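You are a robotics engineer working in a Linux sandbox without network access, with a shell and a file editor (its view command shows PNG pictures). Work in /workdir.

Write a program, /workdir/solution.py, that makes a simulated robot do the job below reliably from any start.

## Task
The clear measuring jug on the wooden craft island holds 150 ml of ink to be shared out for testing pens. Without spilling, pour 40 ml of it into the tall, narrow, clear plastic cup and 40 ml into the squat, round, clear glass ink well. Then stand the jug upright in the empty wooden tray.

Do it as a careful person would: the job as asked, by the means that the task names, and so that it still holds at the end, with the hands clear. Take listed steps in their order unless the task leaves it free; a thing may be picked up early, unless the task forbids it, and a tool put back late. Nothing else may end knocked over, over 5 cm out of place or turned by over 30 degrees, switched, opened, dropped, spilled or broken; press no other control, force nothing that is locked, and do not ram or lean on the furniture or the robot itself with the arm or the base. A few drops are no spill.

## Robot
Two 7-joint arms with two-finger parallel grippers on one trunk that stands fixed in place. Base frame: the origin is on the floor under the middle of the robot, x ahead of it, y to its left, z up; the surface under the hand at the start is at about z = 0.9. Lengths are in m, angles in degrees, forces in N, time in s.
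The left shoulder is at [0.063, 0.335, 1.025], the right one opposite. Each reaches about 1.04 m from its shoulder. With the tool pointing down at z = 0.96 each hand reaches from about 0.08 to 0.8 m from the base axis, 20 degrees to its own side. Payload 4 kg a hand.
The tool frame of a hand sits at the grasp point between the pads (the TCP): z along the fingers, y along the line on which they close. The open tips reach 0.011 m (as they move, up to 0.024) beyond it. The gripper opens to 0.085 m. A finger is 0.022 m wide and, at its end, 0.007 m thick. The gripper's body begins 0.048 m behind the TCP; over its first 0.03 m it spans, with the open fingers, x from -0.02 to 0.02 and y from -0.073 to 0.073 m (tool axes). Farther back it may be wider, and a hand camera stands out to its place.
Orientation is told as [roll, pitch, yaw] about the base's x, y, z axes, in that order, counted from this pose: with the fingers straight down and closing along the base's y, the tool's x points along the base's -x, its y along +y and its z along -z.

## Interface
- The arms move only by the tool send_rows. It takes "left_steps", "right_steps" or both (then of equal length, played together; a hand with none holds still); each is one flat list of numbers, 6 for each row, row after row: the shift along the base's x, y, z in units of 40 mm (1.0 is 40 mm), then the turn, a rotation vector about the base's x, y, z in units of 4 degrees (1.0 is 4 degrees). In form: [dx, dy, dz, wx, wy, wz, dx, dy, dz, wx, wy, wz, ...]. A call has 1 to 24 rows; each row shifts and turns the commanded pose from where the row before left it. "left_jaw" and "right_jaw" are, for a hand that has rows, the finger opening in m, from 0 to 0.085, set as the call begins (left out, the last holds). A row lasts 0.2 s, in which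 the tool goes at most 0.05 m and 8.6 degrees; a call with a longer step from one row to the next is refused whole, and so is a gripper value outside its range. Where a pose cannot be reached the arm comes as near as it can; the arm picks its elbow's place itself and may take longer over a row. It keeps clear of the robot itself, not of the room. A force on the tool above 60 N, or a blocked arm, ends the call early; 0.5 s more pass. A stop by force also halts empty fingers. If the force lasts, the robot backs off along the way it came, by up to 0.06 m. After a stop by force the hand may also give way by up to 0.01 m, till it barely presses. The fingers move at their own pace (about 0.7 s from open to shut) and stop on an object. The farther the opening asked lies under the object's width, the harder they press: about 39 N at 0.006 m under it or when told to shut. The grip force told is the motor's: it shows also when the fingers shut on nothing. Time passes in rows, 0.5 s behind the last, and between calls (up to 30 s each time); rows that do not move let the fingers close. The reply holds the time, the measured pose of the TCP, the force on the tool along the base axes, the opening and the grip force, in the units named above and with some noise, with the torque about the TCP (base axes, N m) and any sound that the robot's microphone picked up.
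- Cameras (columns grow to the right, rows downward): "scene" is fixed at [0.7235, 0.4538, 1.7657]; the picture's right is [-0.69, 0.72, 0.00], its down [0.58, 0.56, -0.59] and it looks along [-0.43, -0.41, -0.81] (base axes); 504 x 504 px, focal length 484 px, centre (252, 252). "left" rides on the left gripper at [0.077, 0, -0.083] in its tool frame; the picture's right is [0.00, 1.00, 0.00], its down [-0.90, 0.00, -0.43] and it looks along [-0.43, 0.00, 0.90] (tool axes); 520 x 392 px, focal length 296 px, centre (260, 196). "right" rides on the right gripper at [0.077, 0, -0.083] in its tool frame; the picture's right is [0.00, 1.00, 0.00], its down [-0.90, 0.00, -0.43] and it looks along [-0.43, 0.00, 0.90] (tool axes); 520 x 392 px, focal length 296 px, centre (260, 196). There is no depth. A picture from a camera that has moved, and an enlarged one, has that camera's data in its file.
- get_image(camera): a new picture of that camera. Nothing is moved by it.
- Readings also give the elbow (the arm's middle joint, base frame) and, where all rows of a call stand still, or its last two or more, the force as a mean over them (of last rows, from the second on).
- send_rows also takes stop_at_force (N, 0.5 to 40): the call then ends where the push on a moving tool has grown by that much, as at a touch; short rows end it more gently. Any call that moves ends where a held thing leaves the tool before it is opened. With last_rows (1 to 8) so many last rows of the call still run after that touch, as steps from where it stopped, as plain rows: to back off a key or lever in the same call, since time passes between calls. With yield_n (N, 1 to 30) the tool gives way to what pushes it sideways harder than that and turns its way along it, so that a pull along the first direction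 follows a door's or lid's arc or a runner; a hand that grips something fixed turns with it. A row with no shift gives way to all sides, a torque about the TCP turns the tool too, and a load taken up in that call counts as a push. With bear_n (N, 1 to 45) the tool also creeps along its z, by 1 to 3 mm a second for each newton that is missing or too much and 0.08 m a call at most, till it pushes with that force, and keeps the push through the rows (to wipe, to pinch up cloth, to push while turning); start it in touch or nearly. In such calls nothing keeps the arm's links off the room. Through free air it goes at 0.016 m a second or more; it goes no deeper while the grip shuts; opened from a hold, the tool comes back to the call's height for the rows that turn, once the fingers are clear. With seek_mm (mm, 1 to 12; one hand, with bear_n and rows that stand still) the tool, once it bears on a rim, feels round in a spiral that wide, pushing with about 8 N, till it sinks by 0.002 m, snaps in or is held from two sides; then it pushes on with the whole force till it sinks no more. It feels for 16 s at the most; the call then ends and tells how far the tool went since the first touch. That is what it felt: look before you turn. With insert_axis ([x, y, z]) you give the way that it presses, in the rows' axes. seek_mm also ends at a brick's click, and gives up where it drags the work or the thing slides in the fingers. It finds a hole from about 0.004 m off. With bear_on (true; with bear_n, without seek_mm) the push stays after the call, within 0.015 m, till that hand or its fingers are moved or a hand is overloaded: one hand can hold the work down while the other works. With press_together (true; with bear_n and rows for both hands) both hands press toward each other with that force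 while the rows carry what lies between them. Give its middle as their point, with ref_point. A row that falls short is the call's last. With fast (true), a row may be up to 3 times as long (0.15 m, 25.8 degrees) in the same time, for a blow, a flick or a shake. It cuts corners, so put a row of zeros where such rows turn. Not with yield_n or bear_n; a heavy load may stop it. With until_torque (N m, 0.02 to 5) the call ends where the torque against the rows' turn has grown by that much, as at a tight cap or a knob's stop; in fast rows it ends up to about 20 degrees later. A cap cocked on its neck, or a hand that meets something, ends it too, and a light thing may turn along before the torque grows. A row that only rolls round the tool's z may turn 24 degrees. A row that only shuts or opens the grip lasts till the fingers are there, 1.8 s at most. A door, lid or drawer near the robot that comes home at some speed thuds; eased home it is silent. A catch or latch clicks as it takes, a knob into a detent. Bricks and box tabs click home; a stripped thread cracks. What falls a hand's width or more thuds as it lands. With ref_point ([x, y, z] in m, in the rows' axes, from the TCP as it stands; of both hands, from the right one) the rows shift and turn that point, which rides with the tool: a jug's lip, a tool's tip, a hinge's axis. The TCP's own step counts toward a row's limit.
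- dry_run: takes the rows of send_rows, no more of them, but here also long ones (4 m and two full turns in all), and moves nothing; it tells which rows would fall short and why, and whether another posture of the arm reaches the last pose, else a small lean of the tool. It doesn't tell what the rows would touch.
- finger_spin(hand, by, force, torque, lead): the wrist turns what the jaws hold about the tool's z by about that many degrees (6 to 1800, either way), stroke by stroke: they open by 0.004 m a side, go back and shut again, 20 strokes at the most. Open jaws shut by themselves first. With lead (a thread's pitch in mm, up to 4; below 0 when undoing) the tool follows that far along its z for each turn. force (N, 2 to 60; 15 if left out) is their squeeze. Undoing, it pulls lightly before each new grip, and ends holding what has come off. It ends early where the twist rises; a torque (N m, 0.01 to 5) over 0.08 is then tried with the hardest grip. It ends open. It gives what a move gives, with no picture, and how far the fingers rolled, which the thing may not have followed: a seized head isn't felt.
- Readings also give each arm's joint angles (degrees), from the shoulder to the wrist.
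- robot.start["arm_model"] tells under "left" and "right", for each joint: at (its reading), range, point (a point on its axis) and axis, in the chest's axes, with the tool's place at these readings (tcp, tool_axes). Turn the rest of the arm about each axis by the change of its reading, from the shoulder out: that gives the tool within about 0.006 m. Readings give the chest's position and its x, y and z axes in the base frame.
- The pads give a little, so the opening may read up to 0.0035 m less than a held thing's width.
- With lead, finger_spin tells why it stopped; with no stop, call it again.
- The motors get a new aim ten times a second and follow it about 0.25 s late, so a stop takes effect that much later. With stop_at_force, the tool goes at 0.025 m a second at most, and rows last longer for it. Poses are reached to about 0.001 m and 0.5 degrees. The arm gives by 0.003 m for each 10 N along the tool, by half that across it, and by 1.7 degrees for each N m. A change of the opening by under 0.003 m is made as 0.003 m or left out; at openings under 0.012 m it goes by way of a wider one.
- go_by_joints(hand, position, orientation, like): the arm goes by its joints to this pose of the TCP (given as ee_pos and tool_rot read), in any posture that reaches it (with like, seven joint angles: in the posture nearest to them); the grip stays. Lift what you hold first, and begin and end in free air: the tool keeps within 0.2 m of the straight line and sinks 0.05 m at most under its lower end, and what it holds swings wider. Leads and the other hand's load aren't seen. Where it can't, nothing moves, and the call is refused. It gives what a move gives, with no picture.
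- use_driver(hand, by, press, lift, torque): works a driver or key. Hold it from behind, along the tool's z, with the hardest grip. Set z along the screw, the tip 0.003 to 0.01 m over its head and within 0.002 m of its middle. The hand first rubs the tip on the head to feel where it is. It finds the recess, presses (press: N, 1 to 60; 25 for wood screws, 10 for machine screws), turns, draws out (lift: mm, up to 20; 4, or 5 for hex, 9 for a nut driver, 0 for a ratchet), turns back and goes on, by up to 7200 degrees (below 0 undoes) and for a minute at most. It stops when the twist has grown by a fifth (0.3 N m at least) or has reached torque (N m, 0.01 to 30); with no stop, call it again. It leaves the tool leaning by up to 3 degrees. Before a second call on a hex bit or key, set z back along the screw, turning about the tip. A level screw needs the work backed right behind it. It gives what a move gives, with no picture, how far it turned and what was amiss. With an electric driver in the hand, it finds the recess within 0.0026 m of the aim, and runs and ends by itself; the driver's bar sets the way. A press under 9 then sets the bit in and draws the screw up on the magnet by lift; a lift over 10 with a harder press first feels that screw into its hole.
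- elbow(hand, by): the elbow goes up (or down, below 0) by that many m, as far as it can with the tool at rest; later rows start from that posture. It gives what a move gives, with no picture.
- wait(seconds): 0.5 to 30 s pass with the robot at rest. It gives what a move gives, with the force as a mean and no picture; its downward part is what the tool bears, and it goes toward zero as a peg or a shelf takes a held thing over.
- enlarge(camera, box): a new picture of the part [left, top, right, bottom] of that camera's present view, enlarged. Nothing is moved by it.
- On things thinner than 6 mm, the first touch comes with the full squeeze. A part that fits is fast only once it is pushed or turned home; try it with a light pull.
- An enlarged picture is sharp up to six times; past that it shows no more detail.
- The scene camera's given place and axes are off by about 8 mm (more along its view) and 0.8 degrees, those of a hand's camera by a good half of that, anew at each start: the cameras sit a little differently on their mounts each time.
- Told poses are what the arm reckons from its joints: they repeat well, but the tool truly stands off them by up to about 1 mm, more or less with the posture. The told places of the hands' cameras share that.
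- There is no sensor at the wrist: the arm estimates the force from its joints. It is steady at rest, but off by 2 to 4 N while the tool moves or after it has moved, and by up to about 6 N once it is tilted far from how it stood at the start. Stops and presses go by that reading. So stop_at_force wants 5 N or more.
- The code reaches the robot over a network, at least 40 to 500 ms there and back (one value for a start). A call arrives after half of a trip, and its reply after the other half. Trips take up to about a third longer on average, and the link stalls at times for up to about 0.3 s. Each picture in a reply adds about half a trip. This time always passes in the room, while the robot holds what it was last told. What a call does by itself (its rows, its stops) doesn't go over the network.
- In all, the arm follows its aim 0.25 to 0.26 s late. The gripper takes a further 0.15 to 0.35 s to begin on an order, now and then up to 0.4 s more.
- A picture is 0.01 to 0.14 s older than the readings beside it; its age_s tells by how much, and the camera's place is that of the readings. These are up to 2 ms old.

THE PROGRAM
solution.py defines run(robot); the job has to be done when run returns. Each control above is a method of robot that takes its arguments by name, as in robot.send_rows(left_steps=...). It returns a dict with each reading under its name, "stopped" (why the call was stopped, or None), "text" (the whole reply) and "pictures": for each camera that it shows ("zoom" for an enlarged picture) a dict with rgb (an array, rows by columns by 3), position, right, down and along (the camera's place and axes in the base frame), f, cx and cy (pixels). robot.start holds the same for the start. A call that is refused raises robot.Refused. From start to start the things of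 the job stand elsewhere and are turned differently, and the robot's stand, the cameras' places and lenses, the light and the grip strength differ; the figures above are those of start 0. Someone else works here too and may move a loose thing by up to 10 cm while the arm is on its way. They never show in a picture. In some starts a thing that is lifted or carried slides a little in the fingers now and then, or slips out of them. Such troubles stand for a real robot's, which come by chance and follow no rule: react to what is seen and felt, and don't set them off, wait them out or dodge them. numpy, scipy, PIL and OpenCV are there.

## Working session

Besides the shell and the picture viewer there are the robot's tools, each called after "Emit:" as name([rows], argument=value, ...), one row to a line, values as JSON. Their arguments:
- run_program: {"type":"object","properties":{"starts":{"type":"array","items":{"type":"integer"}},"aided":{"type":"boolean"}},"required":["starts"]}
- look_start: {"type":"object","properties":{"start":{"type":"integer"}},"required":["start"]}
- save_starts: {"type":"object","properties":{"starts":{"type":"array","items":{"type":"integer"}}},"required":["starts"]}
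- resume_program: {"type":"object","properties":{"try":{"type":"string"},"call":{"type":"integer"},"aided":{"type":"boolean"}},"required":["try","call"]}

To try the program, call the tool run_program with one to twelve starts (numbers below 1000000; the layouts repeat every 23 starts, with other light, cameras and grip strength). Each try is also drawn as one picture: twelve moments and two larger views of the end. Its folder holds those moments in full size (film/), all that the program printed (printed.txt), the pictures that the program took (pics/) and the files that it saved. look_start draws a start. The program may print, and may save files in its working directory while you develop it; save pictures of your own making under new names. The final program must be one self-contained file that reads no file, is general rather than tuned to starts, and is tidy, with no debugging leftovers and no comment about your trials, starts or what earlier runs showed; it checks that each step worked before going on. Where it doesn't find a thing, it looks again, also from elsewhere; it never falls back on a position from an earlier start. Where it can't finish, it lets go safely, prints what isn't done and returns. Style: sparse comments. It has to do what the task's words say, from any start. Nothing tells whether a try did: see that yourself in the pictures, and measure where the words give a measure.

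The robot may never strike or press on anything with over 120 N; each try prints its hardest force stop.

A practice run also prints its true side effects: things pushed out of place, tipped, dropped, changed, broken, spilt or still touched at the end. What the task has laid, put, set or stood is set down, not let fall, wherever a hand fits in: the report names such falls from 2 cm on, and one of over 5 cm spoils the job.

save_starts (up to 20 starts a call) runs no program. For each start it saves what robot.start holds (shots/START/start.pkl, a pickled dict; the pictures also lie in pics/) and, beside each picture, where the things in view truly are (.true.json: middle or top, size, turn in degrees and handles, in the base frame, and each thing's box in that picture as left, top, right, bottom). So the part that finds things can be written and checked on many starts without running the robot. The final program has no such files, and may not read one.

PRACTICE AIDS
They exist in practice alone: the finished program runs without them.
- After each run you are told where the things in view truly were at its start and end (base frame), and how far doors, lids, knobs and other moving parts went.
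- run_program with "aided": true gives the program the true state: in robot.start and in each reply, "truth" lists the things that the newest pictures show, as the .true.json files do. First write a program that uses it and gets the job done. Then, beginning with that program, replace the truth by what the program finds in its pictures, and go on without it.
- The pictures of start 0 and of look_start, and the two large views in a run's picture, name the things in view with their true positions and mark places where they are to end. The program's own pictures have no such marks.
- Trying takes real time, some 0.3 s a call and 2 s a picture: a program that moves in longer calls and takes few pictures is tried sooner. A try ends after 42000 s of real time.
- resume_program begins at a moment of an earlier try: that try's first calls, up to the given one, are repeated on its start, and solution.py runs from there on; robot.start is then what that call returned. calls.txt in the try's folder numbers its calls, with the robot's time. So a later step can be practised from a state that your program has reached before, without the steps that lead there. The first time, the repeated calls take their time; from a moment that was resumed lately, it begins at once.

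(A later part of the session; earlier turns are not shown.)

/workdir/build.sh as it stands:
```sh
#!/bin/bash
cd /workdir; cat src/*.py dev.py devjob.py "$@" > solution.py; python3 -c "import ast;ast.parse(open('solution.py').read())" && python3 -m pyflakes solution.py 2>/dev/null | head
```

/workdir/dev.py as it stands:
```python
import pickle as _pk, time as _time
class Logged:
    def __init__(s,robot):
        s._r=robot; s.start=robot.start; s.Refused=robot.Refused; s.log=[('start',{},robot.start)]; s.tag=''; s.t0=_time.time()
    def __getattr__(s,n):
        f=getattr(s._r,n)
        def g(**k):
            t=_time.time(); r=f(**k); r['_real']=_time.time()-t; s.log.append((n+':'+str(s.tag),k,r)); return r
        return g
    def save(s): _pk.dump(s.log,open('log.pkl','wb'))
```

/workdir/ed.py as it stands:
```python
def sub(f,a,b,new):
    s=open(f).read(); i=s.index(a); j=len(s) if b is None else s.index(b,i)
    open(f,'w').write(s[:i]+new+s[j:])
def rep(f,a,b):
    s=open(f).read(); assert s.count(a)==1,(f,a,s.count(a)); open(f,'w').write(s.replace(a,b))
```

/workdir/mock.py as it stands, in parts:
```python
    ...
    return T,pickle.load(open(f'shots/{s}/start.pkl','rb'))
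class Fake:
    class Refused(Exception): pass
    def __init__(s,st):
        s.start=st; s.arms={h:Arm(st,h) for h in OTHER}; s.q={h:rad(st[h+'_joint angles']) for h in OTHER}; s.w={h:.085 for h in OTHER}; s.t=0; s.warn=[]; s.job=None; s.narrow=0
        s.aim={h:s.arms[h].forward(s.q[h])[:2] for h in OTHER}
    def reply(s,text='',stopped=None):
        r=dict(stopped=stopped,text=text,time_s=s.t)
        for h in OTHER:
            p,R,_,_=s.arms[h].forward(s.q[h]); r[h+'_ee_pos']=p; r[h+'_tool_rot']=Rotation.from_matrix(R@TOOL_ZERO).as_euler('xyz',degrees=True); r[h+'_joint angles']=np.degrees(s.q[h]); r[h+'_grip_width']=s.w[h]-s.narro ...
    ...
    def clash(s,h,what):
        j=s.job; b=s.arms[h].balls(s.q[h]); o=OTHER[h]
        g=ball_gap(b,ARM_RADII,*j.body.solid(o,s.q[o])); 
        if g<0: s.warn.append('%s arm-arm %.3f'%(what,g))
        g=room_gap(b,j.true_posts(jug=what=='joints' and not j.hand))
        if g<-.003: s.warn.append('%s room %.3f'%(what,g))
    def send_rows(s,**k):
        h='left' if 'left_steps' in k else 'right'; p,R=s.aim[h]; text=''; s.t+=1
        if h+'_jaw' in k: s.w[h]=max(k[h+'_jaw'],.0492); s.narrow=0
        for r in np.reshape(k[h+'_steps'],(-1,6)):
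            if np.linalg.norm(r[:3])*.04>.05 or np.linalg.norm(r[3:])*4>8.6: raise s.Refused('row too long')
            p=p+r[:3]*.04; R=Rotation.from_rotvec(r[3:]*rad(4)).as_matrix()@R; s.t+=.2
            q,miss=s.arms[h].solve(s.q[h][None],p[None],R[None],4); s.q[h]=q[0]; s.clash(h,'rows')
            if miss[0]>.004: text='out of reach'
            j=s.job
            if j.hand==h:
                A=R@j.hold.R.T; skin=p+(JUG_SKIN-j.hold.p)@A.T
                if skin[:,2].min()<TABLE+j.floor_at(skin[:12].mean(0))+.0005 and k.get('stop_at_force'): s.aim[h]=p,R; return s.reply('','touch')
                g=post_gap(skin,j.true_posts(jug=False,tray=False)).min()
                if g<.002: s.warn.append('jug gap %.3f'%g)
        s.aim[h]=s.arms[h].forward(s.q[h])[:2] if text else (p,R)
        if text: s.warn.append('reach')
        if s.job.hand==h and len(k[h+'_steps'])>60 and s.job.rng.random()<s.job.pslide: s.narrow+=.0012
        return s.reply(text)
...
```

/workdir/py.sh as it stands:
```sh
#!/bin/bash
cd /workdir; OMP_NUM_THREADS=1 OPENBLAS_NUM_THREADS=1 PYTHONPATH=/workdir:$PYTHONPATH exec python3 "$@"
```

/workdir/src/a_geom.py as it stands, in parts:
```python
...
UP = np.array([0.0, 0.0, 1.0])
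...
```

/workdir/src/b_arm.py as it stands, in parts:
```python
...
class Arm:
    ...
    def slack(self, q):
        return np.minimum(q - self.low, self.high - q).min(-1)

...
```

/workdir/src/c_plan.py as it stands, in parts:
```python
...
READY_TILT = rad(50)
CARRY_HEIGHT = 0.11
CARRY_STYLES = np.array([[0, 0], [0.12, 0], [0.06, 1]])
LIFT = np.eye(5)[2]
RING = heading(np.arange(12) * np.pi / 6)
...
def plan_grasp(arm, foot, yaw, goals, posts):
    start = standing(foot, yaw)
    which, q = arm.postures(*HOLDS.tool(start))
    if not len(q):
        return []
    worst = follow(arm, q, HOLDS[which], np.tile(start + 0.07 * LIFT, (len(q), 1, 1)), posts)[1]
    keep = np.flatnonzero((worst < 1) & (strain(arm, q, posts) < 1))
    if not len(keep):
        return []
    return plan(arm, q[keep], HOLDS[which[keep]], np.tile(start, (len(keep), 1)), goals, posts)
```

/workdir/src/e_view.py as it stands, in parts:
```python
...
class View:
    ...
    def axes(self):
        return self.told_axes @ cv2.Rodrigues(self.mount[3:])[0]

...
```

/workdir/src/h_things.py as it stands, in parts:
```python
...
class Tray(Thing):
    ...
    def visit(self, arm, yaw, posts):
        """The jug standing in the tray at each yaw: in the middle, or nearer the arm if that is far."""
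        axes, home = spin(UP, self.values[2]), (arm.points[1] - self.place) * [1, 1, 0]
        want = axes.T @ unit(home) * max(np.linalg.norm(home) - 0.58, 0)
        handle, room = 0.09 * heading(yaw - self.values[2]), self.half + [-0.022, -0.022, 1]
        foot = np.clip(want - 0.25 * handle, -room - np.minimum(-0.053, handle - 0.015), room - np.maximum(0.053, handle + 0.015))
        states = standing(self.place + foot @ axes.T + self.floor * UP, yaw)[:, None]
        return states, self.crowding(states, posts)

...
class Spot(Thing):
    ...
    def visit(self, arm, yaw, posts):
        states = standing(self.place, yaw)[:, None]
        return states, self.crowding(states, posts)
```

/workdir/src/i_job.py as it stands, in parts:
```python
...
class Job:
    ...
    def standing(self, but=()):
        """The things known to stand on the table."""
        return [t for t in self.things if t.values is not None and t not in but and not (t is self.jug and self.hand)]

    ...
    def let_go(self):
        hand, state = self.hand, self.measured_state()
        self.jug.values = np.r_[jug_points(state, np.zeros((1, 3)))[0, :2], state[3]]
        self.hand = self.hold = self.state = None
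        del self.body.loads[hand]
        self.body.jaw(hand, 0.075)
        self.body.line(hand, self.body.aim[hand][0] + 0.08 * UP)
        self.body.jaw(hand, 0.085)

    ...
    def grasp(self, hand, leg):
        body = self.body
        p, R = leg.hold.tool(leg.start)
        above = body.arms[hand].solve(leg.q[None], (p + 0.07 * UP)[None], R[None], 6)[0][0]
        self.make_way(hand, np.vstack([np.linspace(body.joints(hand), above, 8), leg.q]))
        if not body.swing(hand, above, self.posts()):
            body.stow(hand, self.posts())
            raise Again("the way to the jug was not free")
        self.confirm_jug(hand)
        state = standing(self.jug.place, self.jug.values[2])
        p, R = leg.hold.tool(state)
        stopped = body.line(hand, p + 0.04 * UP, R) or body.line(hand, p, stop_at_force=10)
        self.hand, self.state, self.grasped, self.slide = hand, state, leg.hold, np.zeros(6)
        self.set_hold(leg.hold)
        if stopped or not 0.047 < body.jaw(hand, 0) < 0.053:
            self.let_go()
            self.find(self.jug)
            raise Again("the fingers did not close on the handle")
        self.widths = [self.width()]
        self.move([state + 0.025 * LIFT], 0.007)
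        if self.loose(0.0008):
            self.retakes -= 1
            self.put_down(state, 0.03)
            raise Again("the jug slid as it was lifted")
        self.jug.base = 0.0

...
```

```bash
cd /workdir && python3 - <<'E'
from ed import *
rep('mock.py',"if text: s.warn.append('reach')","if text: s.warn.append('reach %s slack%.0f %.3f'%(where(),np.degrees(s.arms[h].slack(s.q[h])),-miss[0]))")
rep('mock.py',"s.warn.append('%s room %.3f'%(what,g))","s.warn.append('%s room %s %.3f'%(what,where(),g))")
rep('mock.py',"class Fake:","def where(): return '>'.join(f.name for f in traceback.extract_stack() if '/src/' in f.filename and f.name not in('work','step','rows','line'))\nclass Fake:")
E
timeout 570 ./py.sh mock.py "[1,9,12,34,35]"
```

```text
1 ok cupL3 cup3 well2 tray1 mv: t137 cpu9 {'reach set_down>put_down>let_go slack0': -0.052, 'joints room leave>stow>swing': -0.007} 
9 ok cupL3 cup3 well2 tray1 mv: t130 cpu8 {'reach set_down>put_down>let_go slack0': -0.057, 'joints room leave>stow>swing': -0.011} 
12 ok cupL3 cup3 well2 tray1 mv: t142 cpu9 {'reach set_down>put_down>let_go slack0': -0.057} 
34 ok cupR3 cupL3 cup3 well2 tray1 mv:jug t164 cpu14 {'reach set_down>put_down>let_go slack0': -0.073, 'joints room leave>stow>swing': -0.014} 
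35 ok cupL3 cupL3 cup3 well2 tray1 mv:jug t174 cpu14 {'reach set_down>put_down>let_go slack0': -0.057} 
failed 0 of 5
```

```bash
cd /workdir && python3 - <<'E'
from ed import *
f='src/c_plan.py'
rep(f,"CARRY_HEIGHT = 0.11\n","CARRY_HEIGHT = 0.11\nAPPROACH = 0.07  # the open hand comes down, and goes up again, by this much\n")
rep(f,"np.tile(start + 0.07 * LIFT,","np.tile(start + APPROACH * LIFT,")
f='src/h_things.py'
rep(f,"        states = standing(self.place + foot @ axes.T + self.floor * UP, yaw)[:, None]\n","        states = standing(self.place + foot @ axes.T + self.floor * UP, yaw)[:, None] + np.outer([0, APPROACH], LIFT)\n")
rep(f,"        states = standing(self.place, yaw)[:, None]\n","        states = standing(self.place, yaw)[:, None] + np.outer([0, APPROACH], LIFT)\n")
f='src/i_job.py'
rep(f,"(p + 0.07 * UP)[None]","(p + APPROACH * UP)[None]")
rep(f,"self.body.aim[hand][0] + 0.08 * UP)","self.body.aim[hand][0] + APPROACH * UP)")
E
(timeout 3000 ./py.sh mock.py "list(range(23))" > tmp/mock1.txt 2>&1;  timeout 6000 ./py.sh mock.py "range(46,146)" q > tmp/mock2.txt 2>&1) & sleep 200; cat tmp/mock1.txt | cut -c1-150
```

```text
0 ok cupL3 cup3 well2 tray1 mv: t121 cpu9  
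1 ok cupL3 cup3 well2 tray1 mv: t137 cpu9  
2 ok cupL2 cup2 well1 spot1 trayR1 tray1 mv: t162 cpu22  
3 ok cupL1 cup1 spot1 wellR2 well2 tray1 mv: t163 cpu21  
4 ok cupL3 cup3 well2 tray1 mv: t130 cpu10  
5 ok cupL2 cup2 well1 spot1 trayR1 tray1 mv: t166 cpu28  
6 ok cupL3 cup3 well2 tray1 mv: t129 cpu8  
7 ok cupL3 cup3 well2 tray1 mv: t136 cpu6  
8 ok cupL3 cup3 well2 tray1 mv: t128 cpu6  
9 ok cupL2 cup2 well1 spot1 trayR1 tray1 mv: t160 cpu28  
10 ok cupR3 cup3 well2 tray1 mv: t133 cpu10  
11 ok cupR3 cup3 well2 tray1 mv: t129 cpu10  
12 ok cupL2 cup2 well1 spot1 trayR1 tray1 mv: t172 cpu23  
13 ok cupL2 cup2 well1 spot1 trayR1 tray1 mv: t163 cpu22  
14 ok cupL3 cup3 well2 tray1 noside mv: t130 cpu8  
15 ok cupL3 cup3 well2 tray1 mv: t126 cpu9  
16 ok cupL3 cup3 well2 tray1 mv: t130 cpu7  
17 ok cupL3 cup3 well2 tray1 mv: t136 cpu8  
18 ok cupL3 cup3 well2 tray1 mv: t146 cpu10  
19 ok cupL3 cup3 well2 tray1 mv: t129 cpu9  
20 ok cupL3 cup3 well2 tray1 mv: t133 cpu6  
21 ok cupR3 cup3 well2 tray1 mv: t122 cpu9  
22 ok cupL3 cup3 well2 tray1 mv: t136 cpu10  
failed 0 of 23
```

```bash
cd /workdir && ./build.sh; wc -l solution.py
```

```text
1562 solution.py
```

Emit:
run_program(starts=[278,288,289,290,291,292,293,294,295,296,297,298], aided=true)

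```text
start 278: the program ran to its end; ended at 276 s after 120 calls; force stops 0; side effects: none; picture: runs/015_start278/film.png
truly, at the start (base frame, m): measuring jug middle [0.491, 0.344, 0.972], turned -84.0 degrees; pen cup middle [0.324, -0.164, 0.942], turned -149.0 degrees; ink well middle [0.377, 0.07, 0.923], turned 2.0 degrees; finished work tray middle [0.48, -0.307, 0.917], turned 0.0 degrees; paste pump middle [0.499, -0.487, 1.044], slid to -0.0 (shut 0.0, open 0.013); ink swab middle [0.65, 0.184, 0.904], turned 90.0 degrees; paste dispenser middle [0.48, -0.487, 0.956], turned 90.0 degrees
truly, at the end (base frame, m): measuring jug middle [0.488, -0.303, 0.98], turned -153.0 degrees; pen cup middle [0.324, -0.164, 0.942], turned -150.0 degrees; ink well middle [0.377, 0.07, 0.923], turned 3.0 degrees; finished work tray middle [0.48, -0.307, 0.917], turned 0.0 degrees; paste pump middle [0.499, -0.487, 1.044], slid to -0.0 (shut 0.0, open 0.013); paste dispenser middle [0.48, -0.487, 0.956], turned 90.0 degrees; paste pot middle [0.58, -0.487, 0.923], turned 0.0 degrees; wrapping cloth middle [0.51, 0.62, 0.9], its own corners [[0.349, 0.441, 0.9], [0.689, 0.459, 0.9], [0.671, 0.799, 0.9], [0.331, 0.781, 0.9]], 100% lying open
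truly, parts that move: paste pump slides from 0 (shut) to 13 (open) mm: -0 at the start, -0 to -0 on the way, -0 at the end
left [] 40.2 40.1
276.3

start 288: the program ran to its end; ended at 283 s after 120 calls; force stops 0; side effects: none; picture: runs/015_start288/film.png
truly, at the start (base frame, m): measuring jug middle [0.493, 0.234, 0.972], turned 124.0 degrees; pen cup middle [0.586, 0.076, 0.942], turned -16.0 degrees; ink well middle [0.398, -0.036, 0.923], turned -133.0 degrees; finished work tray middle [0.461, -0.275, 0.917], turned -85.0 degrees; paste pump middle [0.549, -0.471, 1.044], slid to -0.0 (shut 0.0, open 0.013)
truly, at the end (base frame, m): measuring jug middle [0.464, -0.268, 0.98], turned -117.0 degrees; pen cup middle [0.586, 0.076, 0.942], turned -16.0 degrees; ink well middle [0.398, -0.036, 0.923], turned -133.0 degrees; finished work tray middle [0.461, -0.275, 0.917], turned -85.0 degrees; paste pump middle [0.549, -0.471, 1.044], slid to -0.0 (shut 0.0, open 0.013); paste dispenser middle [0.53, -0.471, 0.956], turned 90.0 degrees; wrapping cloth middle [0.56, 0.52, 0.9], its own corners [[0.399, 0.341, 0.9], [0.739, 0.359, 0.9], [0.721, 0.699, 0.9], [0.381, 0.681, 0.9]], 100% lying open; paste pot middle [0.63, -0.471, 0.923], turned 0.0 degrees
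truly, parts that move: paste pump slides from 0 (shut) to 13 (open) mm: -0 at the start, -0 to -0 on the way, -0 at the end
left [] 40.7 38.4
283.1

start 289: the program ran to its end; ended at 635 s after 269 calls; force stops 0; side effects: none; picture: runs/015_start289/film.png
truly, at the start (base frame, m): measuring jug middle [0.537, 0.186, 0.972], turned 13.0 degrees; pen cup middle [0.447, 0.054, 0.942], turned -29.0 degrees; ink well middle [0.576, -0.136, 0.923], turned 67.0 degrees; finished work tray middle [0.521, -0.318, 0.917], turned -180.0 degrees; paste pump middle [0.499, -0.496, 1.044], slid to -0.0 (shut 0.0, open 0.013); ink swab middle [0.65, 0.084, 0.904], turned 90.0 degrees; paste dispenser middle [0.48, -0.496, 0.956], turned 90.0 degrees
truly, at the end (base frame, m): measuring jug middle [0.521, -0.328, 0.98], turned 103.0 degrees; pen cup middle [0.447, 0.054, 0.942], turned -29.0 degrees; ink well middle [0.576, -0.136, 0.923], turned 67.0 degrees; finished work tray middle [0.521, -0.318, 0.917], turned -180.0 degrees; paste pump middle [0.499, -0.496, 1.044], slid to -0.0 (shut 0.0, open 0.013); paste dispenser middle [0.48, -0.496, 0.956], turned 90.0 degrees; wrapping cloth middle [0.51, 0.52, 0.9], its own corners [[0.349, 0.341, 0.9], [0.689, 0.359, 0.9], [0.671, 0.699, 0.9], [0.331, 0.681, 0.9]], 100% lying open; paste pot middle [0.58, -0.496, 0.923], turned 0.0 degrees
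truly, parts that move: paste pump slides from 0 (shut) to 13 (open) mm: -0 at the start, -0 to -0 on the way, -0 at the end
Planning anew: the jug slipped out of the fingers.
Planning anew: the jug has slid in the fingers.
Planning anew: the jug has slid in the fingers.
Planning anew: the jug has slid in the fingers.
Planning anew: the jug slipped out of the fingers.
left [] 38.4 45.3
635.3

start 290: the program ran to its end; ended at 379 s after 159 calls; force stops 0; side effects: none; picture: runs/015_start290/film.png
truly, at the start (base frame, m): measuring jug middle [0.404, 0.3, 0.972], turned -171.0 degrees; pen cup middle [0.493, 0.167, 0.942], turned 47.0 degrees; ink well middle [0.556, 0.042, 0.923], turned -133.0 degrees; finished work tray middle [0.39, -0.149, 0.917], turned -5.0 degrees; paste dispenser middle [0.376, -0.35, 0.956], turned 90.0 degrees; paste pot middle [0.476, -0.35, 0.923], turned 0.0 degrees; swatch card middle [0.65, 0.04, 0.901], turned 0.0 degrees; ink swab middle [0.6, 0.184, 0.904], turned 90.0 degrees
truly, at the end (base frame, m): measuring jug middle [0.385, -0.156, 0.98], turned 54.0 degrees; pen cup middle [0.493, 0.167, 0.942], turned 47.0 degrees; ink well middle [0.556, 0.042, 0.923], turned -133.0 degrees; finished work tray middle [0.39, -0.149, 0.917], turned -5.0 degrees; paste pump middle [0.395, -0.35, 1.044], slid to -0.0 (shut 0.0, open 0.013); paste dispenser middle [0.376, -0.35, 0.956], turned 90.0 degrees; paste pot middle [0.476, -0.35, 0.923], turned 0.0 degrees; wrapping cloth middle [0.46, 0.62, 0.9], its own corners [[0.299, 0.441, 0.9], [0.639, 0.459, 0.9], [0.621, 0.799, 0.9], [0.281, 0.781, 0.9]], 100% lying open
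truly, parts that move: paste pump slides from 0 (shut) to 13 (open) mm: -0 at the start, -0 to -0 on the way, -0 at the end
Planning anew: the jug has slid in the fingers.
Planning anew: the jug has slid in the fingers.
left [] 40.0 39.5
378.9

start 291: the program ran to its end; ended at 242 s after 101 calls; force stops 0; side effects: none; picture: runs/015_start291/film.png
truly, at the start (base frame, m): measuring jug middle [0.418, 0.211, 0.972], turned 11.0 degrees; pen cup middle [0.477, 0.092, 0.942], turned -108.0 degrees; ink well middle [0.596, -0.061, 0.923], turned 143.0 degrees; finished work tray middle [0.401, -0.236, 0.917], turned -100.0 degrees; paste dispenser middle [0.457, -0.45, 0.956], turned 90.0 degrees; ink swab middle [0.65, 0.084, 0.904], turned 90.0 degrees
truly, at the end (base frame, m): measuring jug middle [0.38, -0.215, 0.98], turned 83.0 degrees; pen cup middle [0.477, 0.092, 0.942], turned -108.0 degrees; ink well middle [0.596, -0.061, 0.923], turned 143.0 degrees; finished work tray middle [0.401, -0.236, 0.917], turned -100.0 degrees; paste pump middle [0.476, -0.45, 1.044], slid to -0.0 (shut 0.0, open 0.013); paste dispenser middle [0.457, -0.45, 0.956], turned 90.0 degrees; paste pot middle [0.557, -0.45, 0.923], turned 0.0 degrees; wrapping cloth middle [0.51, 0.52, 0.9], its own corners [[0.349, 0.341, 0.9], [0.689, 0.359, 0.9], [0.671, 0.699, 0.9], [0.331, 0.681, 0.9]], 100% lying open
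truly, parts that move: paste pump slides from 0 (shut) to 13 (open) mm: -0 at the start, -0 to -0 on the way, -0 at the end
left [] 41.5 38.8
241.7

start 292: the program ran to its end; ended at 219 s after 90 calls; force stops 0; side effects: none; picture: runs/015_start292/film.png
truly, at the start (base frame, m): measuring jug middle [0.492, 0.275, 0.972], turned -97.0 degrees; pen cup middle [0.275, 0.001, 0.942], turned 70.0 degrees; ink well middle [0.368, 0.105, 0.923], turned 100.0 degrees; finished work tray middle [0.369, -0.22, 0.917], turned 0.0 degrees; paste pump middle [0.388, -0.4, 1.044], slid to -0.0 (shut 0.0, open 0.013); paste dispenser middle [0.369, -0.4, 0.956], turned 90.0 degrees; ink swab middle [0.6, 0.134, 0.904], turned 90.0 degrees; paste pot middle [0.469, -0.4, 0.923], turned 0.0 degrees; swatch card middle [0.65, -0.01, 0.901], turned 0.0 degrees
truly, at the end (base frame, m): measuring jug middle [0.349, -0.198, 0.98], turned -167.0 degrees; pen cup middle [0.275, 0.001, 0.942], turned 70.0 degrees; ink well middle [0.368, 0.105, 0.923], turned 100.0 degrees; finished work tray middle [0.369, -0.22, 0.917], turned 0.0 degrees; paste pump middle [0.388, -0.4, 1.044], slid to -0.0 (shut 0.0, open 0.013); paste dispenser middle [0.369, -0.4, 0.956], turned 90.0 degrees; paste pot middle [0.469, -0.4, 0.923], turned 0.0 degrees; wrapping cloth middle [0.46, 0.57, 0.9], its own corners [[0.299, 0.391, 0.9], [0.639, 0.409, 0.9], [0.621, 0.749, 0.9], [0.281, 0.731, 0.9]], 100% lying open
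truly, parts that move: paste pump slides from 0 (shut) to 13 (open) mm: -0 at the start, -0 to -0 on the way, -0 at the end
left [] 38.9 38.5
219.0

start 293: the program ran to its end; ended at 328 s after 131 calls; force stops 0; side effects: none; picture: runs/015_start293/film.png
truly, at the start (base frame, m): measuring jug middle [0.508, 0.142, 0.972], turned 140.0 degrees; pen cup middle [0.48, -0.001, 0.942], turned -95.0 degrees; ink well middle [0.33, 0.121, 0.923], turned 67.0 degrees; finished work tray middle [0.42, -0.22, 0.917], turned 0.0 degrees; paste pump middle [0.439, -0.4, 1.044], slid to -0.0 (shut 0.0, open 0.013); paste dispenser middle [0.42, -0.4, 0.956], turned 90.0 degrees; paste pot middle [0.52, -0.4, 0.923], turned 0.0 degrees; ink swab middle [0.65, 0.134, 0.904], turned 90.0 degrees
truly, at the end (base frame, m): measuring jug middle [0.375, -0.231, 0.98], turned 86.0 degrees; pen cup middle [0.48, -0.001, 0.942], turned -95.0 degrees; ink well middle [0.33, 0.121, 0.923], turned 67.0 degrees; finished work tray middle [0.42, -0.22, 0.917], turned 0.0 degrees; paste pump middle [0.439, -0.4, 1.044], slid to -0.0 (shut 0.0, open 0.013); paste dispenser middle [0.42, -0.4, 0.956], turned 90.0 degrees; paste pot middle [0.52, -0.4, 0.923], turned 0.0 degrees; wrapping cloth middle [0.51, 0.57, 0.9], its own corners [[0.349, 0.391, 0.9], [0.689, 0.409, 0.9], [0.671, 0.749, 0.9], [0.331, 0.731, 0.9]], 100% lying open
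truly, parts that move: paste pump slides from 0 (shut) to 13 (open) mm: -0 at the start, -0 to -0 on the way, -0 at the end
Planning anew: the jug has slid in the fingers.
left [] 39.4 42.7
328.0

start 294: the program ran to its end; ended at 411 s after 169 calls; force stops 0; side effects: none; picture: runs/015_start294/film.png
truly, at the start (base frame, m): measuring jug middle [0.446, 0.232, 0.972], turned 149.0 degrees; pen cup middle [0.625, 0.18, 0.942], turned 97.0 degrees; ink well middle [0.377, -0.001, 0.923], turned -121.0 degrees; finished work tray middle [0.554, -0.121, 0.917], turned 100.0 degrees; paste pump middle [0.549, -0.361, 1.044], slid to -0.0 (shut 0.0, open 0.013); paste dispenser middle [0.53, -0.361, 0.956], turned 90.0 degrees
truly, at the end (base frame, m): measuring jug middle [0.559, -0.127, 0.98], turned 135.0 degrees; pen cup middle [0.625, 0.18, 0.942], turned 97.0 degrees; ink well middle [0.377, -0.001, 0.923], turned -121.0 degrees; finished work tray middle [0.554, -0.121, 0.917], turned 100.0 degrees; paste pump middle [0.549, -0.361, 1.044], slid to -0.0 (shut 0.0, open 0.013); paste dispenser middle [0.53, -0.361, 0.956], turned 90.0 degrees; wrapping cloth middle [0.56, 0.57, 0.9], its own corners [[0.399, 0.391, 0.9], [0.739, 0.409, 0.9], [0.721, 0.749, 0.9], [0.381, 0.731, 0.9]], 100% lying open
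truly, parts that move: paste pump slides from 0 (shut) to 13 (open) mm: -0 at the start, -0 to -0 on the way, -0 at the end
Planning anew: the jug has slid in the fingers.
Planning anew: the cup is 0.002 m from where it was.
Planning anew: the jug has slid in the fingers.
left [] 50.6 40.0
411.2

start 295: the program ran to its end; ended at 210 s after 92 calls; force stops 0; side effects: none; picture: runs/015_start295/film.png
truly, at the start (base frame, m): measuring jug middle [0.385, 0.212, 0.972], turned -36.0 degrees; pen cup middle [0.331, 0.051, 0.942], turned -107.0 degrees; ink well middle [0.557, 0.066, 0.923], turned 106.0 degrees; finished work tray middle [0.477, -0.17, 0.917], turned 28.0 degrees
truly, at the end (base frame, m): measuring jug middle [0.452, -0.171, 0.98], turned 72.0 degrees; pen cup middle [0.331, 0.051, 0.942], turned -107.0 degrees; ink well middle [0.557, 0.066, 0.923], turned 107.0 degrees; finished work tray middle [0.477, -0.17, 0.917], turned 28.0 degrees; paste pump middle [0.499, -0.485, 1.044], slid to -0.0 (shut 0.0, open 0.013); paste dispenser middle [0.48, -0.485, 0.956], turned 90.0 degrees; paste pot middle [0.58, -0.485, 0.923], turned 0.0 degrees; wrapping cloth middle [0.51, 0.57, 0.9], its own corners [[0.349, 0.391, 0.9], [0.689, 0.409, 0.9], [0.671, 0.749, 0.9], [0.331, 0.731, 0.9]], 100% lying open
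truly, parts that move: paste pump slides from 0 (shut) to 13 (open) mm: -0 at the start, -0 to -0 on the way, -0 at the end
left [] 39.7 41.1
210.1

start 296: the program ran to its end; ended at 332 s after 152 calls; force stops 0; side effects: none; picture: runs/015_start296/film.png
truly, at the start (base frame, m): measuring jug middle [0.399, 0.254, 0.972], turned 109.0 degrees; pen cup middle [0.35, 0.045, 0.942], turned -149.0 degrees; ink well middle [0.435, 0.034, 0.923], turned -28.0 degrees; finished work tray middle [0.415, -0.17, 0.917], turned 0.0 degrees; paste pump middle [0.434, -0.35, 1.044], slid to -0.0 (shut 0.0, open 0.013); paste dispenser middle [0.415, -0.35, 0.956], turned 90.0 degrees; paste pot middle [0.515, -0.35, 0.923], turned 0.0 degrees; ink swab middle [0.65, 0.184, 0.904], turned 90.0 degrees
truly, at the end (base frame, m): measuring jug middle [0.388, -0.166, 0.98], turned 48.0 degrees; pen cup middle [0.35, 0.045, 0.942], turned -149.0 degrees; ink well middle [0.435, 0.034, 0.923], turned -28.0 degrees; finished work tray middle [0.415, -0.17, 0.917], turned 0.0 degrees; paste pump middle [0.434, -0.35, 1.044], slid to -0.0 (shut 0.0, open 0.013); paste dispenser middle [0.415, -0.35, 0.956], turned 90.0 degrees; paste pot middle [0.515, -0.35, 0.923], turned 0.0 degrees; wrapping cloth middle [0.51, 0.62, 0.9], its own corners [[0.349, 0.441, 0.9], [0.689, 0.459, 0.9], [0.671, 0.799, 0.9], [0.331, 0.781, 0.9]], 100% lying open
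truly, parts that move: paste pump slides from 0 (shut) to 13 (open) mm: -0 at the start, -0 to -0 on the way, -0 at the end
Planning anew: the jug slid as it was lifted.
Planning anew: the jug slid as it was lifted.
Planning anew: the jug has slid in the fingers.
left [] 40.7 39.3
331.9

start 297: the program ran to its end; ended at 420 s after 184 calls; force stops 0; side effects: none; picture: runs/015_start297/film.png
truly, at the start (base frame, m): measuring jug middle [0.401, 0.13, 0.972], turned 163.0 degrees; pen cup middle [0.569, 0.058, 0.942], turned -158.0 degrees; ink well middle [0.569, -0.067, 0.923], turned 53.0 degrees; finished work tray middle [0.417, -0.285, 0.917], turned -175.0 degrees; paste pump middle [0.45, -0.45, 1.044], slid to -0.0 (shut 0.0, open 0.013); paste dispenser middle [0.431, -0.45, 0.956], turned 90.0 degrees; ink swab middle [0.65, 0.084, 0.904], turned 90.0 degrees; paste pot middle [0.531, -0.45, 0.923], turned 0.0 degrees
truly, at the end (base frame, m): measuring jug middle [0.411, -0.281, 0.98], turned -38.0 degrees; pen cup middle [0.569, 0.058, 0.942], turned -159.0 degrees; ink well middle [0.569, -0.067, 0.923], turned 53.0 degrees; finished work tray middle [0.417, -0.285, 0.917], turned -175.0 degrees; paste pump middle [0.45, -0.45, 1.044], slid to -0.0 (shut 0.0, open 0.013); paste dispenser middle [0.431, -0.45, 0.956], turned 90.0 degrees; paste pot middle [0.531, -0.45, 0.923], turned 0.0 degrees; wrapping cloth middle [0.51, 0.52, 0.9], its own corners [[0.349, 0.341, 0.9], [0.689, 0.359, 0.9], [0.671, 0.699, 0.9], [0.331, 0.681, 0.9]], 100% lying open
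truly, parts that move: paste pump slides from 0 (shut) to 13 (open) mm: -0 at the start, -0 to -0 on the way, -0 at the end
Planning anew: the jug slipped out of the fingers.
Planning anew: the jug has slid in the fingers.
Planning anew: the jug slid as it was lifted.
Planning anew: the jug slid as it was lifted.
Planning anew: the jug slid as it was lifted.
left [] 43.5 38.5
419.5

start 298: the program ran to its end; ended at 455 s after 166 calls; force stops 0; side effects: none; picture: runs/015_start298/film.png
truly, at the start (base frame, m): measuring jug middle [0.472, 0.193, 0.972], turned -107.0 degrees; pen cup middle [0.292, 0.084, 0.942], turned -178.0 degrees; ink well middle [0.455, 0.017, 0.923], turned 165.0 degrees; finished work tray middle [0.418, -0.231, 0.917], turned -111.0 degrees; paste pump middle [0.449, -0.446, 1.044], slid to -0.0 (shut 0.0, open 0.013); paste dispenser middle [0.43, -0.446, 0.956], turned 90.0 degrees; ink swab middle [0.6, 0.134, 0.904], turned 90.0 degrees; swatch card middle [0.65, -0.01, 0.901], turned 0.0 degrees
truly, at the end (base frame, m): measuring jug middle [0.584, 0.155, 0.979], turned 58.0 degrees; pen cup middle [0.292, 0.084, 0.942], turned -177.0 degrees; ink well middle [0.455, 0.017, 0.923], turned 165.0 degrees; finished work tray middle [0.418, -0.231, 0.917], turned -111.0 degrees; paste pump middle [0.449, -0.446, 1.044], slid to -0.0 (shut 0.0, open 0.013); paste dispenser middle [0.43, -0.446, 0.956], turned 90.0 degrees; paste pot middle [0.53, -0.446, 0.923], turned 0.0 degrees; wrapping cloth middle [0.46, 0.57, 0.9], its own corners [[0.299, 0.391, 0.9], [0.639, 0.409, 0.9], [0.621, 0.749, 0.9], [0.281, 0.731, 0.9]], 100% lying open
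truly, parts that move: paste pump slides from 0 (shut) to 13 (open) mm: -0 at the start, -0 to -0 on the way, -0 at the end
STOPPED the jug's handle was not found
left ['ink well', 'tray'] 39.3 0.0
454.6
```

```bash
cd /workdir && cat tmp/mock2.txt | cut -c1-220; cut -c1-110 runs/015_start298/notes.txt | head -40
```

```text
48 FAILED the right arm could not make way cupL2 cup2 mv: t61 cpu6  
52 ok cupL3 cup3 cup3 cup3 well2 tray1 mv:cup t158 cpu13  ['the cup cannot be watched there.']
68 ok cupL3 cupL3 cup3 spot1 ONSWAB cupL3 cup3 well2 spot1 ONSWAB wellL2 well2 spot1 ONSWAB wellL2 well2 spot1 ONSWAB wellL2 well2 spot1 ONSWAB wellL2 well2 tray1 mv:jug t341 cpu117  
71 FAILED the right arm could not make way cupL2 cup2 mv: t64 cpu5  
75 ok cupL3 cup3 well2 spot1 wellL2 well2 tray1 tray1 mv:tray t175 cpu28  ['the ink well cannot be watched ther']
80 ok cupR3 cup3 spot1 cupR3 cup3 well2 spot1 wellR2 well2 tray1 noside mv:ink  t223 cpu132  
82 FAILED the left arm could not make way cupL2 cup2 well1 spot1 trayR1 mv: t150 cpu26  
93 FAILED no way to bring the jug to the cup  mv: t36 cpu23  
97 ok cupL2 cup2 well1 spot1 wellR2 well2 tray1 tray1 noside mv:tray t193 cpu50  
101 ok cupL2 cup2 cup2 spot1 cupR3 cup3 well2 tray1 noside mv:cup t199 cpu42  
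118 FAILED the left arm could not make way cupL1 cup1 spot1 wellR2 mv: t123 cpu35  
126 ok cupL2 cupR3 cup3 well2 tray1 noside mv:jug t164 cpu18  
132 FAILED no way to bring the jug to the cup  mv: t37 cpu19  
139 FAILED no way to bring the jug to the cup  mv: t36 cpu11  
failed 7 of 100
39 search jug 0,1,110 m0.40
55 search jug 1,1,-1 m0.19
55 search tray -1,3,0 m0.61
55 search well 1,0,-0 m0.41
55 search cup 1,-0,-0 m0.38
55 leg cup left r3 c3.9
89 confirm jug 0,0,0 m0.19
97 leg cup left r3 c3.9
111 confirm cup -0,1,-4 m0.15
112 hold z-4 p-2.6 y-0.1 m0.23 tilt 52.4/53 e[0 1 0][ 0  1 -1] w48.8
117 confirm cup -1,1,-3 m0.15
117 hold z-5 p-2.5 y-0.2 m0.23 tilt 50.0/50 e[0 1 0][-1  1  0] w48.8
124 confirm cup -2,2,-2 m0.34
124 dose 72.20 V150 +21.1 now 21.1 b81
124 hold z-4 p-2.4 y-0.2 m0.23 tilt 49.9/50 e[0 1 0][0 0 0] w48.8
133 confirm cup 1,0,-1 m0.43
133 dose 72.10 V129 +12.1 now 33.2 b76
133 hold z-4 p-2.7 y-0.2 m0.23 tilt 50.2/51 e[ 0  1 -1][0 0 0] w48.8
142 confirm cup -1,2,-2 m0.43
142 dose 72.25 V117 +4.6 now 37.8 b73
142 hold z-7 p-2.0 y1.6 m0.24 tilt 49.6/50 e[0 1 0][ 0 -1  0] w48.4
151 confirm cup -1,2,-2 m0.43
151 dose 71.60 V112 +1.5 now 39.3 b76
151 leg spot left r1 c0.0
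189 hold z-10 p-2.1 y4.8 m0.22 tilt 0.7/0 e[ 0  0 -1][-1 -1 -1] w47.6
198 touch stopped in row 6 (left hand): the force on the too 0.0071
203 confirm jug -1,-2,8 m0.08
218 search jug 4,-1,-48 m0.28
240 search jug -5,1,-2 m0.08
252 search jug -6,3,-4 m0.08
266 search jug -5,2,-4 m0.08
293 search jug -6,2,-3 m0.08
293 leg well left r2 c1.2
322 confirm jug -26,-51,-13 m0.01
339 search jug 8,4,-59 m0.25
351 search jug 11,-0,-58 m0.29
374 search jug -10,4,-7 m0.05
396 search jug 23,-12,18 m0.04
407 search jug -9,4,-7 m0.06
431 search jug -10,4,-7 m0.05
```

```bash
cd /workdir && for n in 294 289; do echo == $n; cut -c1-100 runs/015_start$n/notes.txt | grep -v "search\|touch" | sed 's/ tilt//; s/confirm/cf/'; done
```

```text
== 294
55 leg cup left r3 c2.9
74 cf jug 2,-2,-1 m0.15
82 leg cup left r3 c2.9
100 cf cup 1,1,-1 m0.17
101 hold z-4 p-0.1 y4.3 m0.16 49.9/52 e[-2  1 -1][-2  4 -3] w48.9
104 hold z-5 p-0.0 y3.9 m0.17 49.9/52 e[-1  2 -1][-2  4 -4] w48.9
104 leg spot left r1 c0.6
151 hold z-3 p-0.6 y2.1 m0.20 0.7/2 e[-1  1  0][-1  0 -2] w48.9
163 cf jug -0,-1,1 m0.17
163 leg cup left r3 c1.7
178 cf jug 0,1,-0 m0.18
185 leg cup left r3 c1.9
197 cf cup -2,1,-1 m0.12
208 leg cup left r3 c1.9
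224 cf cup -2,1,-0 m0.13
226 hold z-1 p0.9 y0.5 m0.19 49.0/50 e[0 0 0][ 0 -1 -1] w49.1
230 cf cup -2,1,-0 m0.14
230 hold z-1 p0.4 y0.6 m0.20 50.6/51 e[ 0  0 -1][ 0  0 -1] w49.1
236 cf cup -0,-1,-0 m0.37
236 dose 72.20 V150 +27.7 now 27.7 b81
236 hold z-2 p0.2 y0.6 m0.19 50.8/51 e[0 0 0][-1  0 -1] w49.1
245 cf cup -0,-1,-0 m0.39
245 dose 72.30 V122 +22.9 now 50.6 b63
245 leg well left r2 c2.0
264 cf well -2,1,-0 m0.25
266 hold z-3 p-2.6 y5.0 m0.17 53.5/53 e[0 0 0][1 0 1] w48.0
270 hold z-3 p-2.2 y5.0 m0.18 49.5/50 e[1 1 0][1 0 0] w48.0
270 leg spot left r1 c0.3
307 hold z-2 p-2.5 y5.1 m0.20 0.2/0 e[1 0 1][0 0 1] w48.0
318 cf jug 0,-1,-1 m0.15
318 leg well right r2 c0.6
335 cf jug 0,0,1 m0.17
342 leg well right r2 c0.6
354 cf well -1,-2,-0 m0.25
356 hold z1 p-0.3 y-0.7 m0.23 50.2/50 e[-1  1  0][-1  2  1] w49.1
360 cf well -1,-2,0 m0.26
360 hold z1 p0.0 y-0.2 m0.24 49.6/50 e[-1  1  1][-1  2  1] w49.1
367 cf well -0,-1,-0 m0.51
367 dose 75.40 V99 +13.7 now 13.7 b61
367 hold z0 p-0.2 y-0.3 m0.24 49.8/50 e[-1  1  0][-1  2  1] w49.1
376 cf well -0,-1,-0 m0.50
376 dose 77.40 V86 +15.5 now 29.2 b75
376 hold z1 p-0.1 y-0.1 m0.24 49.8/50 e[-1  1  1][-2  2  0] w49.1
384 cf well -0,-1,0 m0.49
384 dose 77.85 V70 +10.8 now 40.0 b79
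384 leg tray right r1 c0.0
393 cf tray 1,-1,-0 m0.35
393 hold z-1 p-2.1 y-3.0 m0.20 2.0/2 e[-1 -1  1][-2  4  1] w48.0
405 cf jug 2,-1,0 m0.13
== 289
55 leg cup left r2 c2.5
76 cf jug -1,2,-1 m0.14
83 leg cup left r2 c2.5
96 cf cup 0,3,-3 m0.17
98 hold z-6 p-2.8 y3.1 m0.16 52.9/53 e[1 3 2][1 0 2] w48.0
104 cf cup -0,2,-4 m0.16
104 hold z-5 p-2.9 y3.6 m0.17 50.1/50 e[1 2 2][0 0 3] w48.0
110 cf cup -0,4,-1 m0.32
110 dose 72.20 V150 +21.1 now 21.1 b81
110 hold z-5 p-2.7 y4.0 m0.18 50.3/50 e[1 2 3][0 1 2] w48.0
119 cf cup -0,2,-2 m0.35
119 dose 72.10 V129 +7.9 now 28.9 b76
119 hold z-4 p-3.1 y3.0 m0.16 50.5/50 e[1 2 3][1 0 4] w48.0
128 cf cup -0,2,-2 m0.35
128 dose 73.10 V121 +9.5 now 38.4 b79
128 leg spot left r1 c0.5
171 hold z-12 p-2.0 y7.3 m0.17 2.3/2 e[ 0  1 -2][-1  2 -3] w47.6
185 cf jug -2,-1,1 m0.19
185 leg well right r2 c0.4
196 cf jug -1,-1,-0 m0.17
230 leg well right r2 c0.3
245 cf jug -1,-1,1 m0.18
253 leg well right r2 c0.3
269 cf well 4,-1,-0 m0.18
271 hold z-4 p-3.2 y-5.3 m0.15 53.0/53 e[2 1 1][ 2 -4  0] w48.4
274 hold z-4 p-3.5 y-5.4 m0.17 50.2/50 e[ 3 -1  2][ 3 -5  2] w48.4
274 leg spot right r1 c0.6
306 hold z-9 p-3.1 y-0.2 m0.14 0.5/0 e[-1  3 -1][-1  8 -1] w48.0
319 cf jug 2,-0,-0 m0.17
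319 leg well right r2 c0.9
328 cf jug 2,-0,-0 m0.17
336 leg well right r2 c1.0
353 cf well 4,-2,0 m0.19
355 hold z-1 p-3.7 y-3.3 m0.14 53.9/54 e[3 0 1][ 3 -4  1] w48.8
358 hold z-2 p-3.2 y-2.5 m0.14 49.6/51 e[2 0 1][ 1 -2  0] w48.8
358 leg spot right r1 c0.5
391 hold z-4 p-3.2 y0.4 m0.16 0.9/1 e[0 1 0][ 0  2 -2] w48.8
402 cf jug 2,1,-0 m0.18
402 leg well right r2 c1.1
410 cf jug 2,0,-0 m0.18
418 leg well right r2 c1.1
434 cf well 4,-1,0 m0.20
436 hold z-7 p-2.2 y-3.3 m0.16 52.4/54 e[0 0 1][ 1 -1 -1] w48.4
440 hold z-5 p-3.4 y-4.9 m0.17 51.2/51 e[2 0 1][ 3 -5  1] w48.4
440 leg spot right r1 c0.7
476 hold z-13 p-3.0 y-10.9 m0.19 1.9/1 e[-1  1  1][-1  4  2] w44.9
524 leg well right r2 c0.9
539 cf jug 1,-0,0 m0.18
546 leg well right r2 c0.8
566 cf well 4,-1,-0 m0.20
568 hold z-1 p-3.4 y-2.3 m0.15 53.0/53 e[3 0 1][ 3 -4  1] w48.8
572 cf well 4,-1,-0 m0.20
572 hold z-2 p-2.5 y-1.4 m0.13 49.2/50 e[1 1 1][ 1 -2  0] w48.8
578 cf well 3,-1,0 m0.50
578 dose 75.40 V112 +21.6 now 21.6 b81
578 hold z-2 p-2.4 y-1.4 m0.14 48.9/50 e[1 0 1][ 1 -2  0] w48.8
587 cf well 3,-1,0 m0.50
587 dose 75.15 V90 +7.5 now 29.1 b74
587 hold z-2 p-2.6 y-1.1 m0.14 49.0/50 e[0 0 1][ 1 -2  0] w48.8
595 cf well 2,-1,0 m0.47
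595 dose 76.45 V82 +16.2 now 45.3 b77
595 leg tray right r1 c0.0
613 cf tray 1,-1,1 m0.29
613 hold z-10 p-3.2 y1.5 m0.12 0.1/1 e[-1 -1 -1][-1 -6 -1] w47.6
625 cf jug 0,-1,-1 m0.15
```

```bash
cd /workdir && wc -l src/*.py && cat build.sh && ls
```

```text
   72 src/a_geom.py
  100 src/b_arm.py
  154 src/c_plan.py
  139 src/d_robot.py
  109 src/e_view.py
  115 src/f_fit.py
  143 src/g_jug.py
  262 src/h_things.py
  415 src/i_job.py
 1509 total
#!/bin/bash
cd /workdir; cat src/*.py dev.py devjob.py "$@" > solution.py; python3 -c "import ast;ast.parse(open('solution.py').read())" && python3 -m pyflakes solution.py 2>/dev/null | head
build.sh
cal0.py
dev.py
devjob.py
ed.py
exp1.py
exp2.py
exp3.py
exp4.py
exp5.py
exp_common.py
explore_lib.py
kin.py
lab.py
meas0.py
mock.py
mont.py
pics
plan.py
pourlib.py
py.sh
rect.py
runs
shots
solution.py
src
start0
tags.py
things_tmp.py
tmp
tplan.py
trk.py
v1.py
v2.py
vol.py
```

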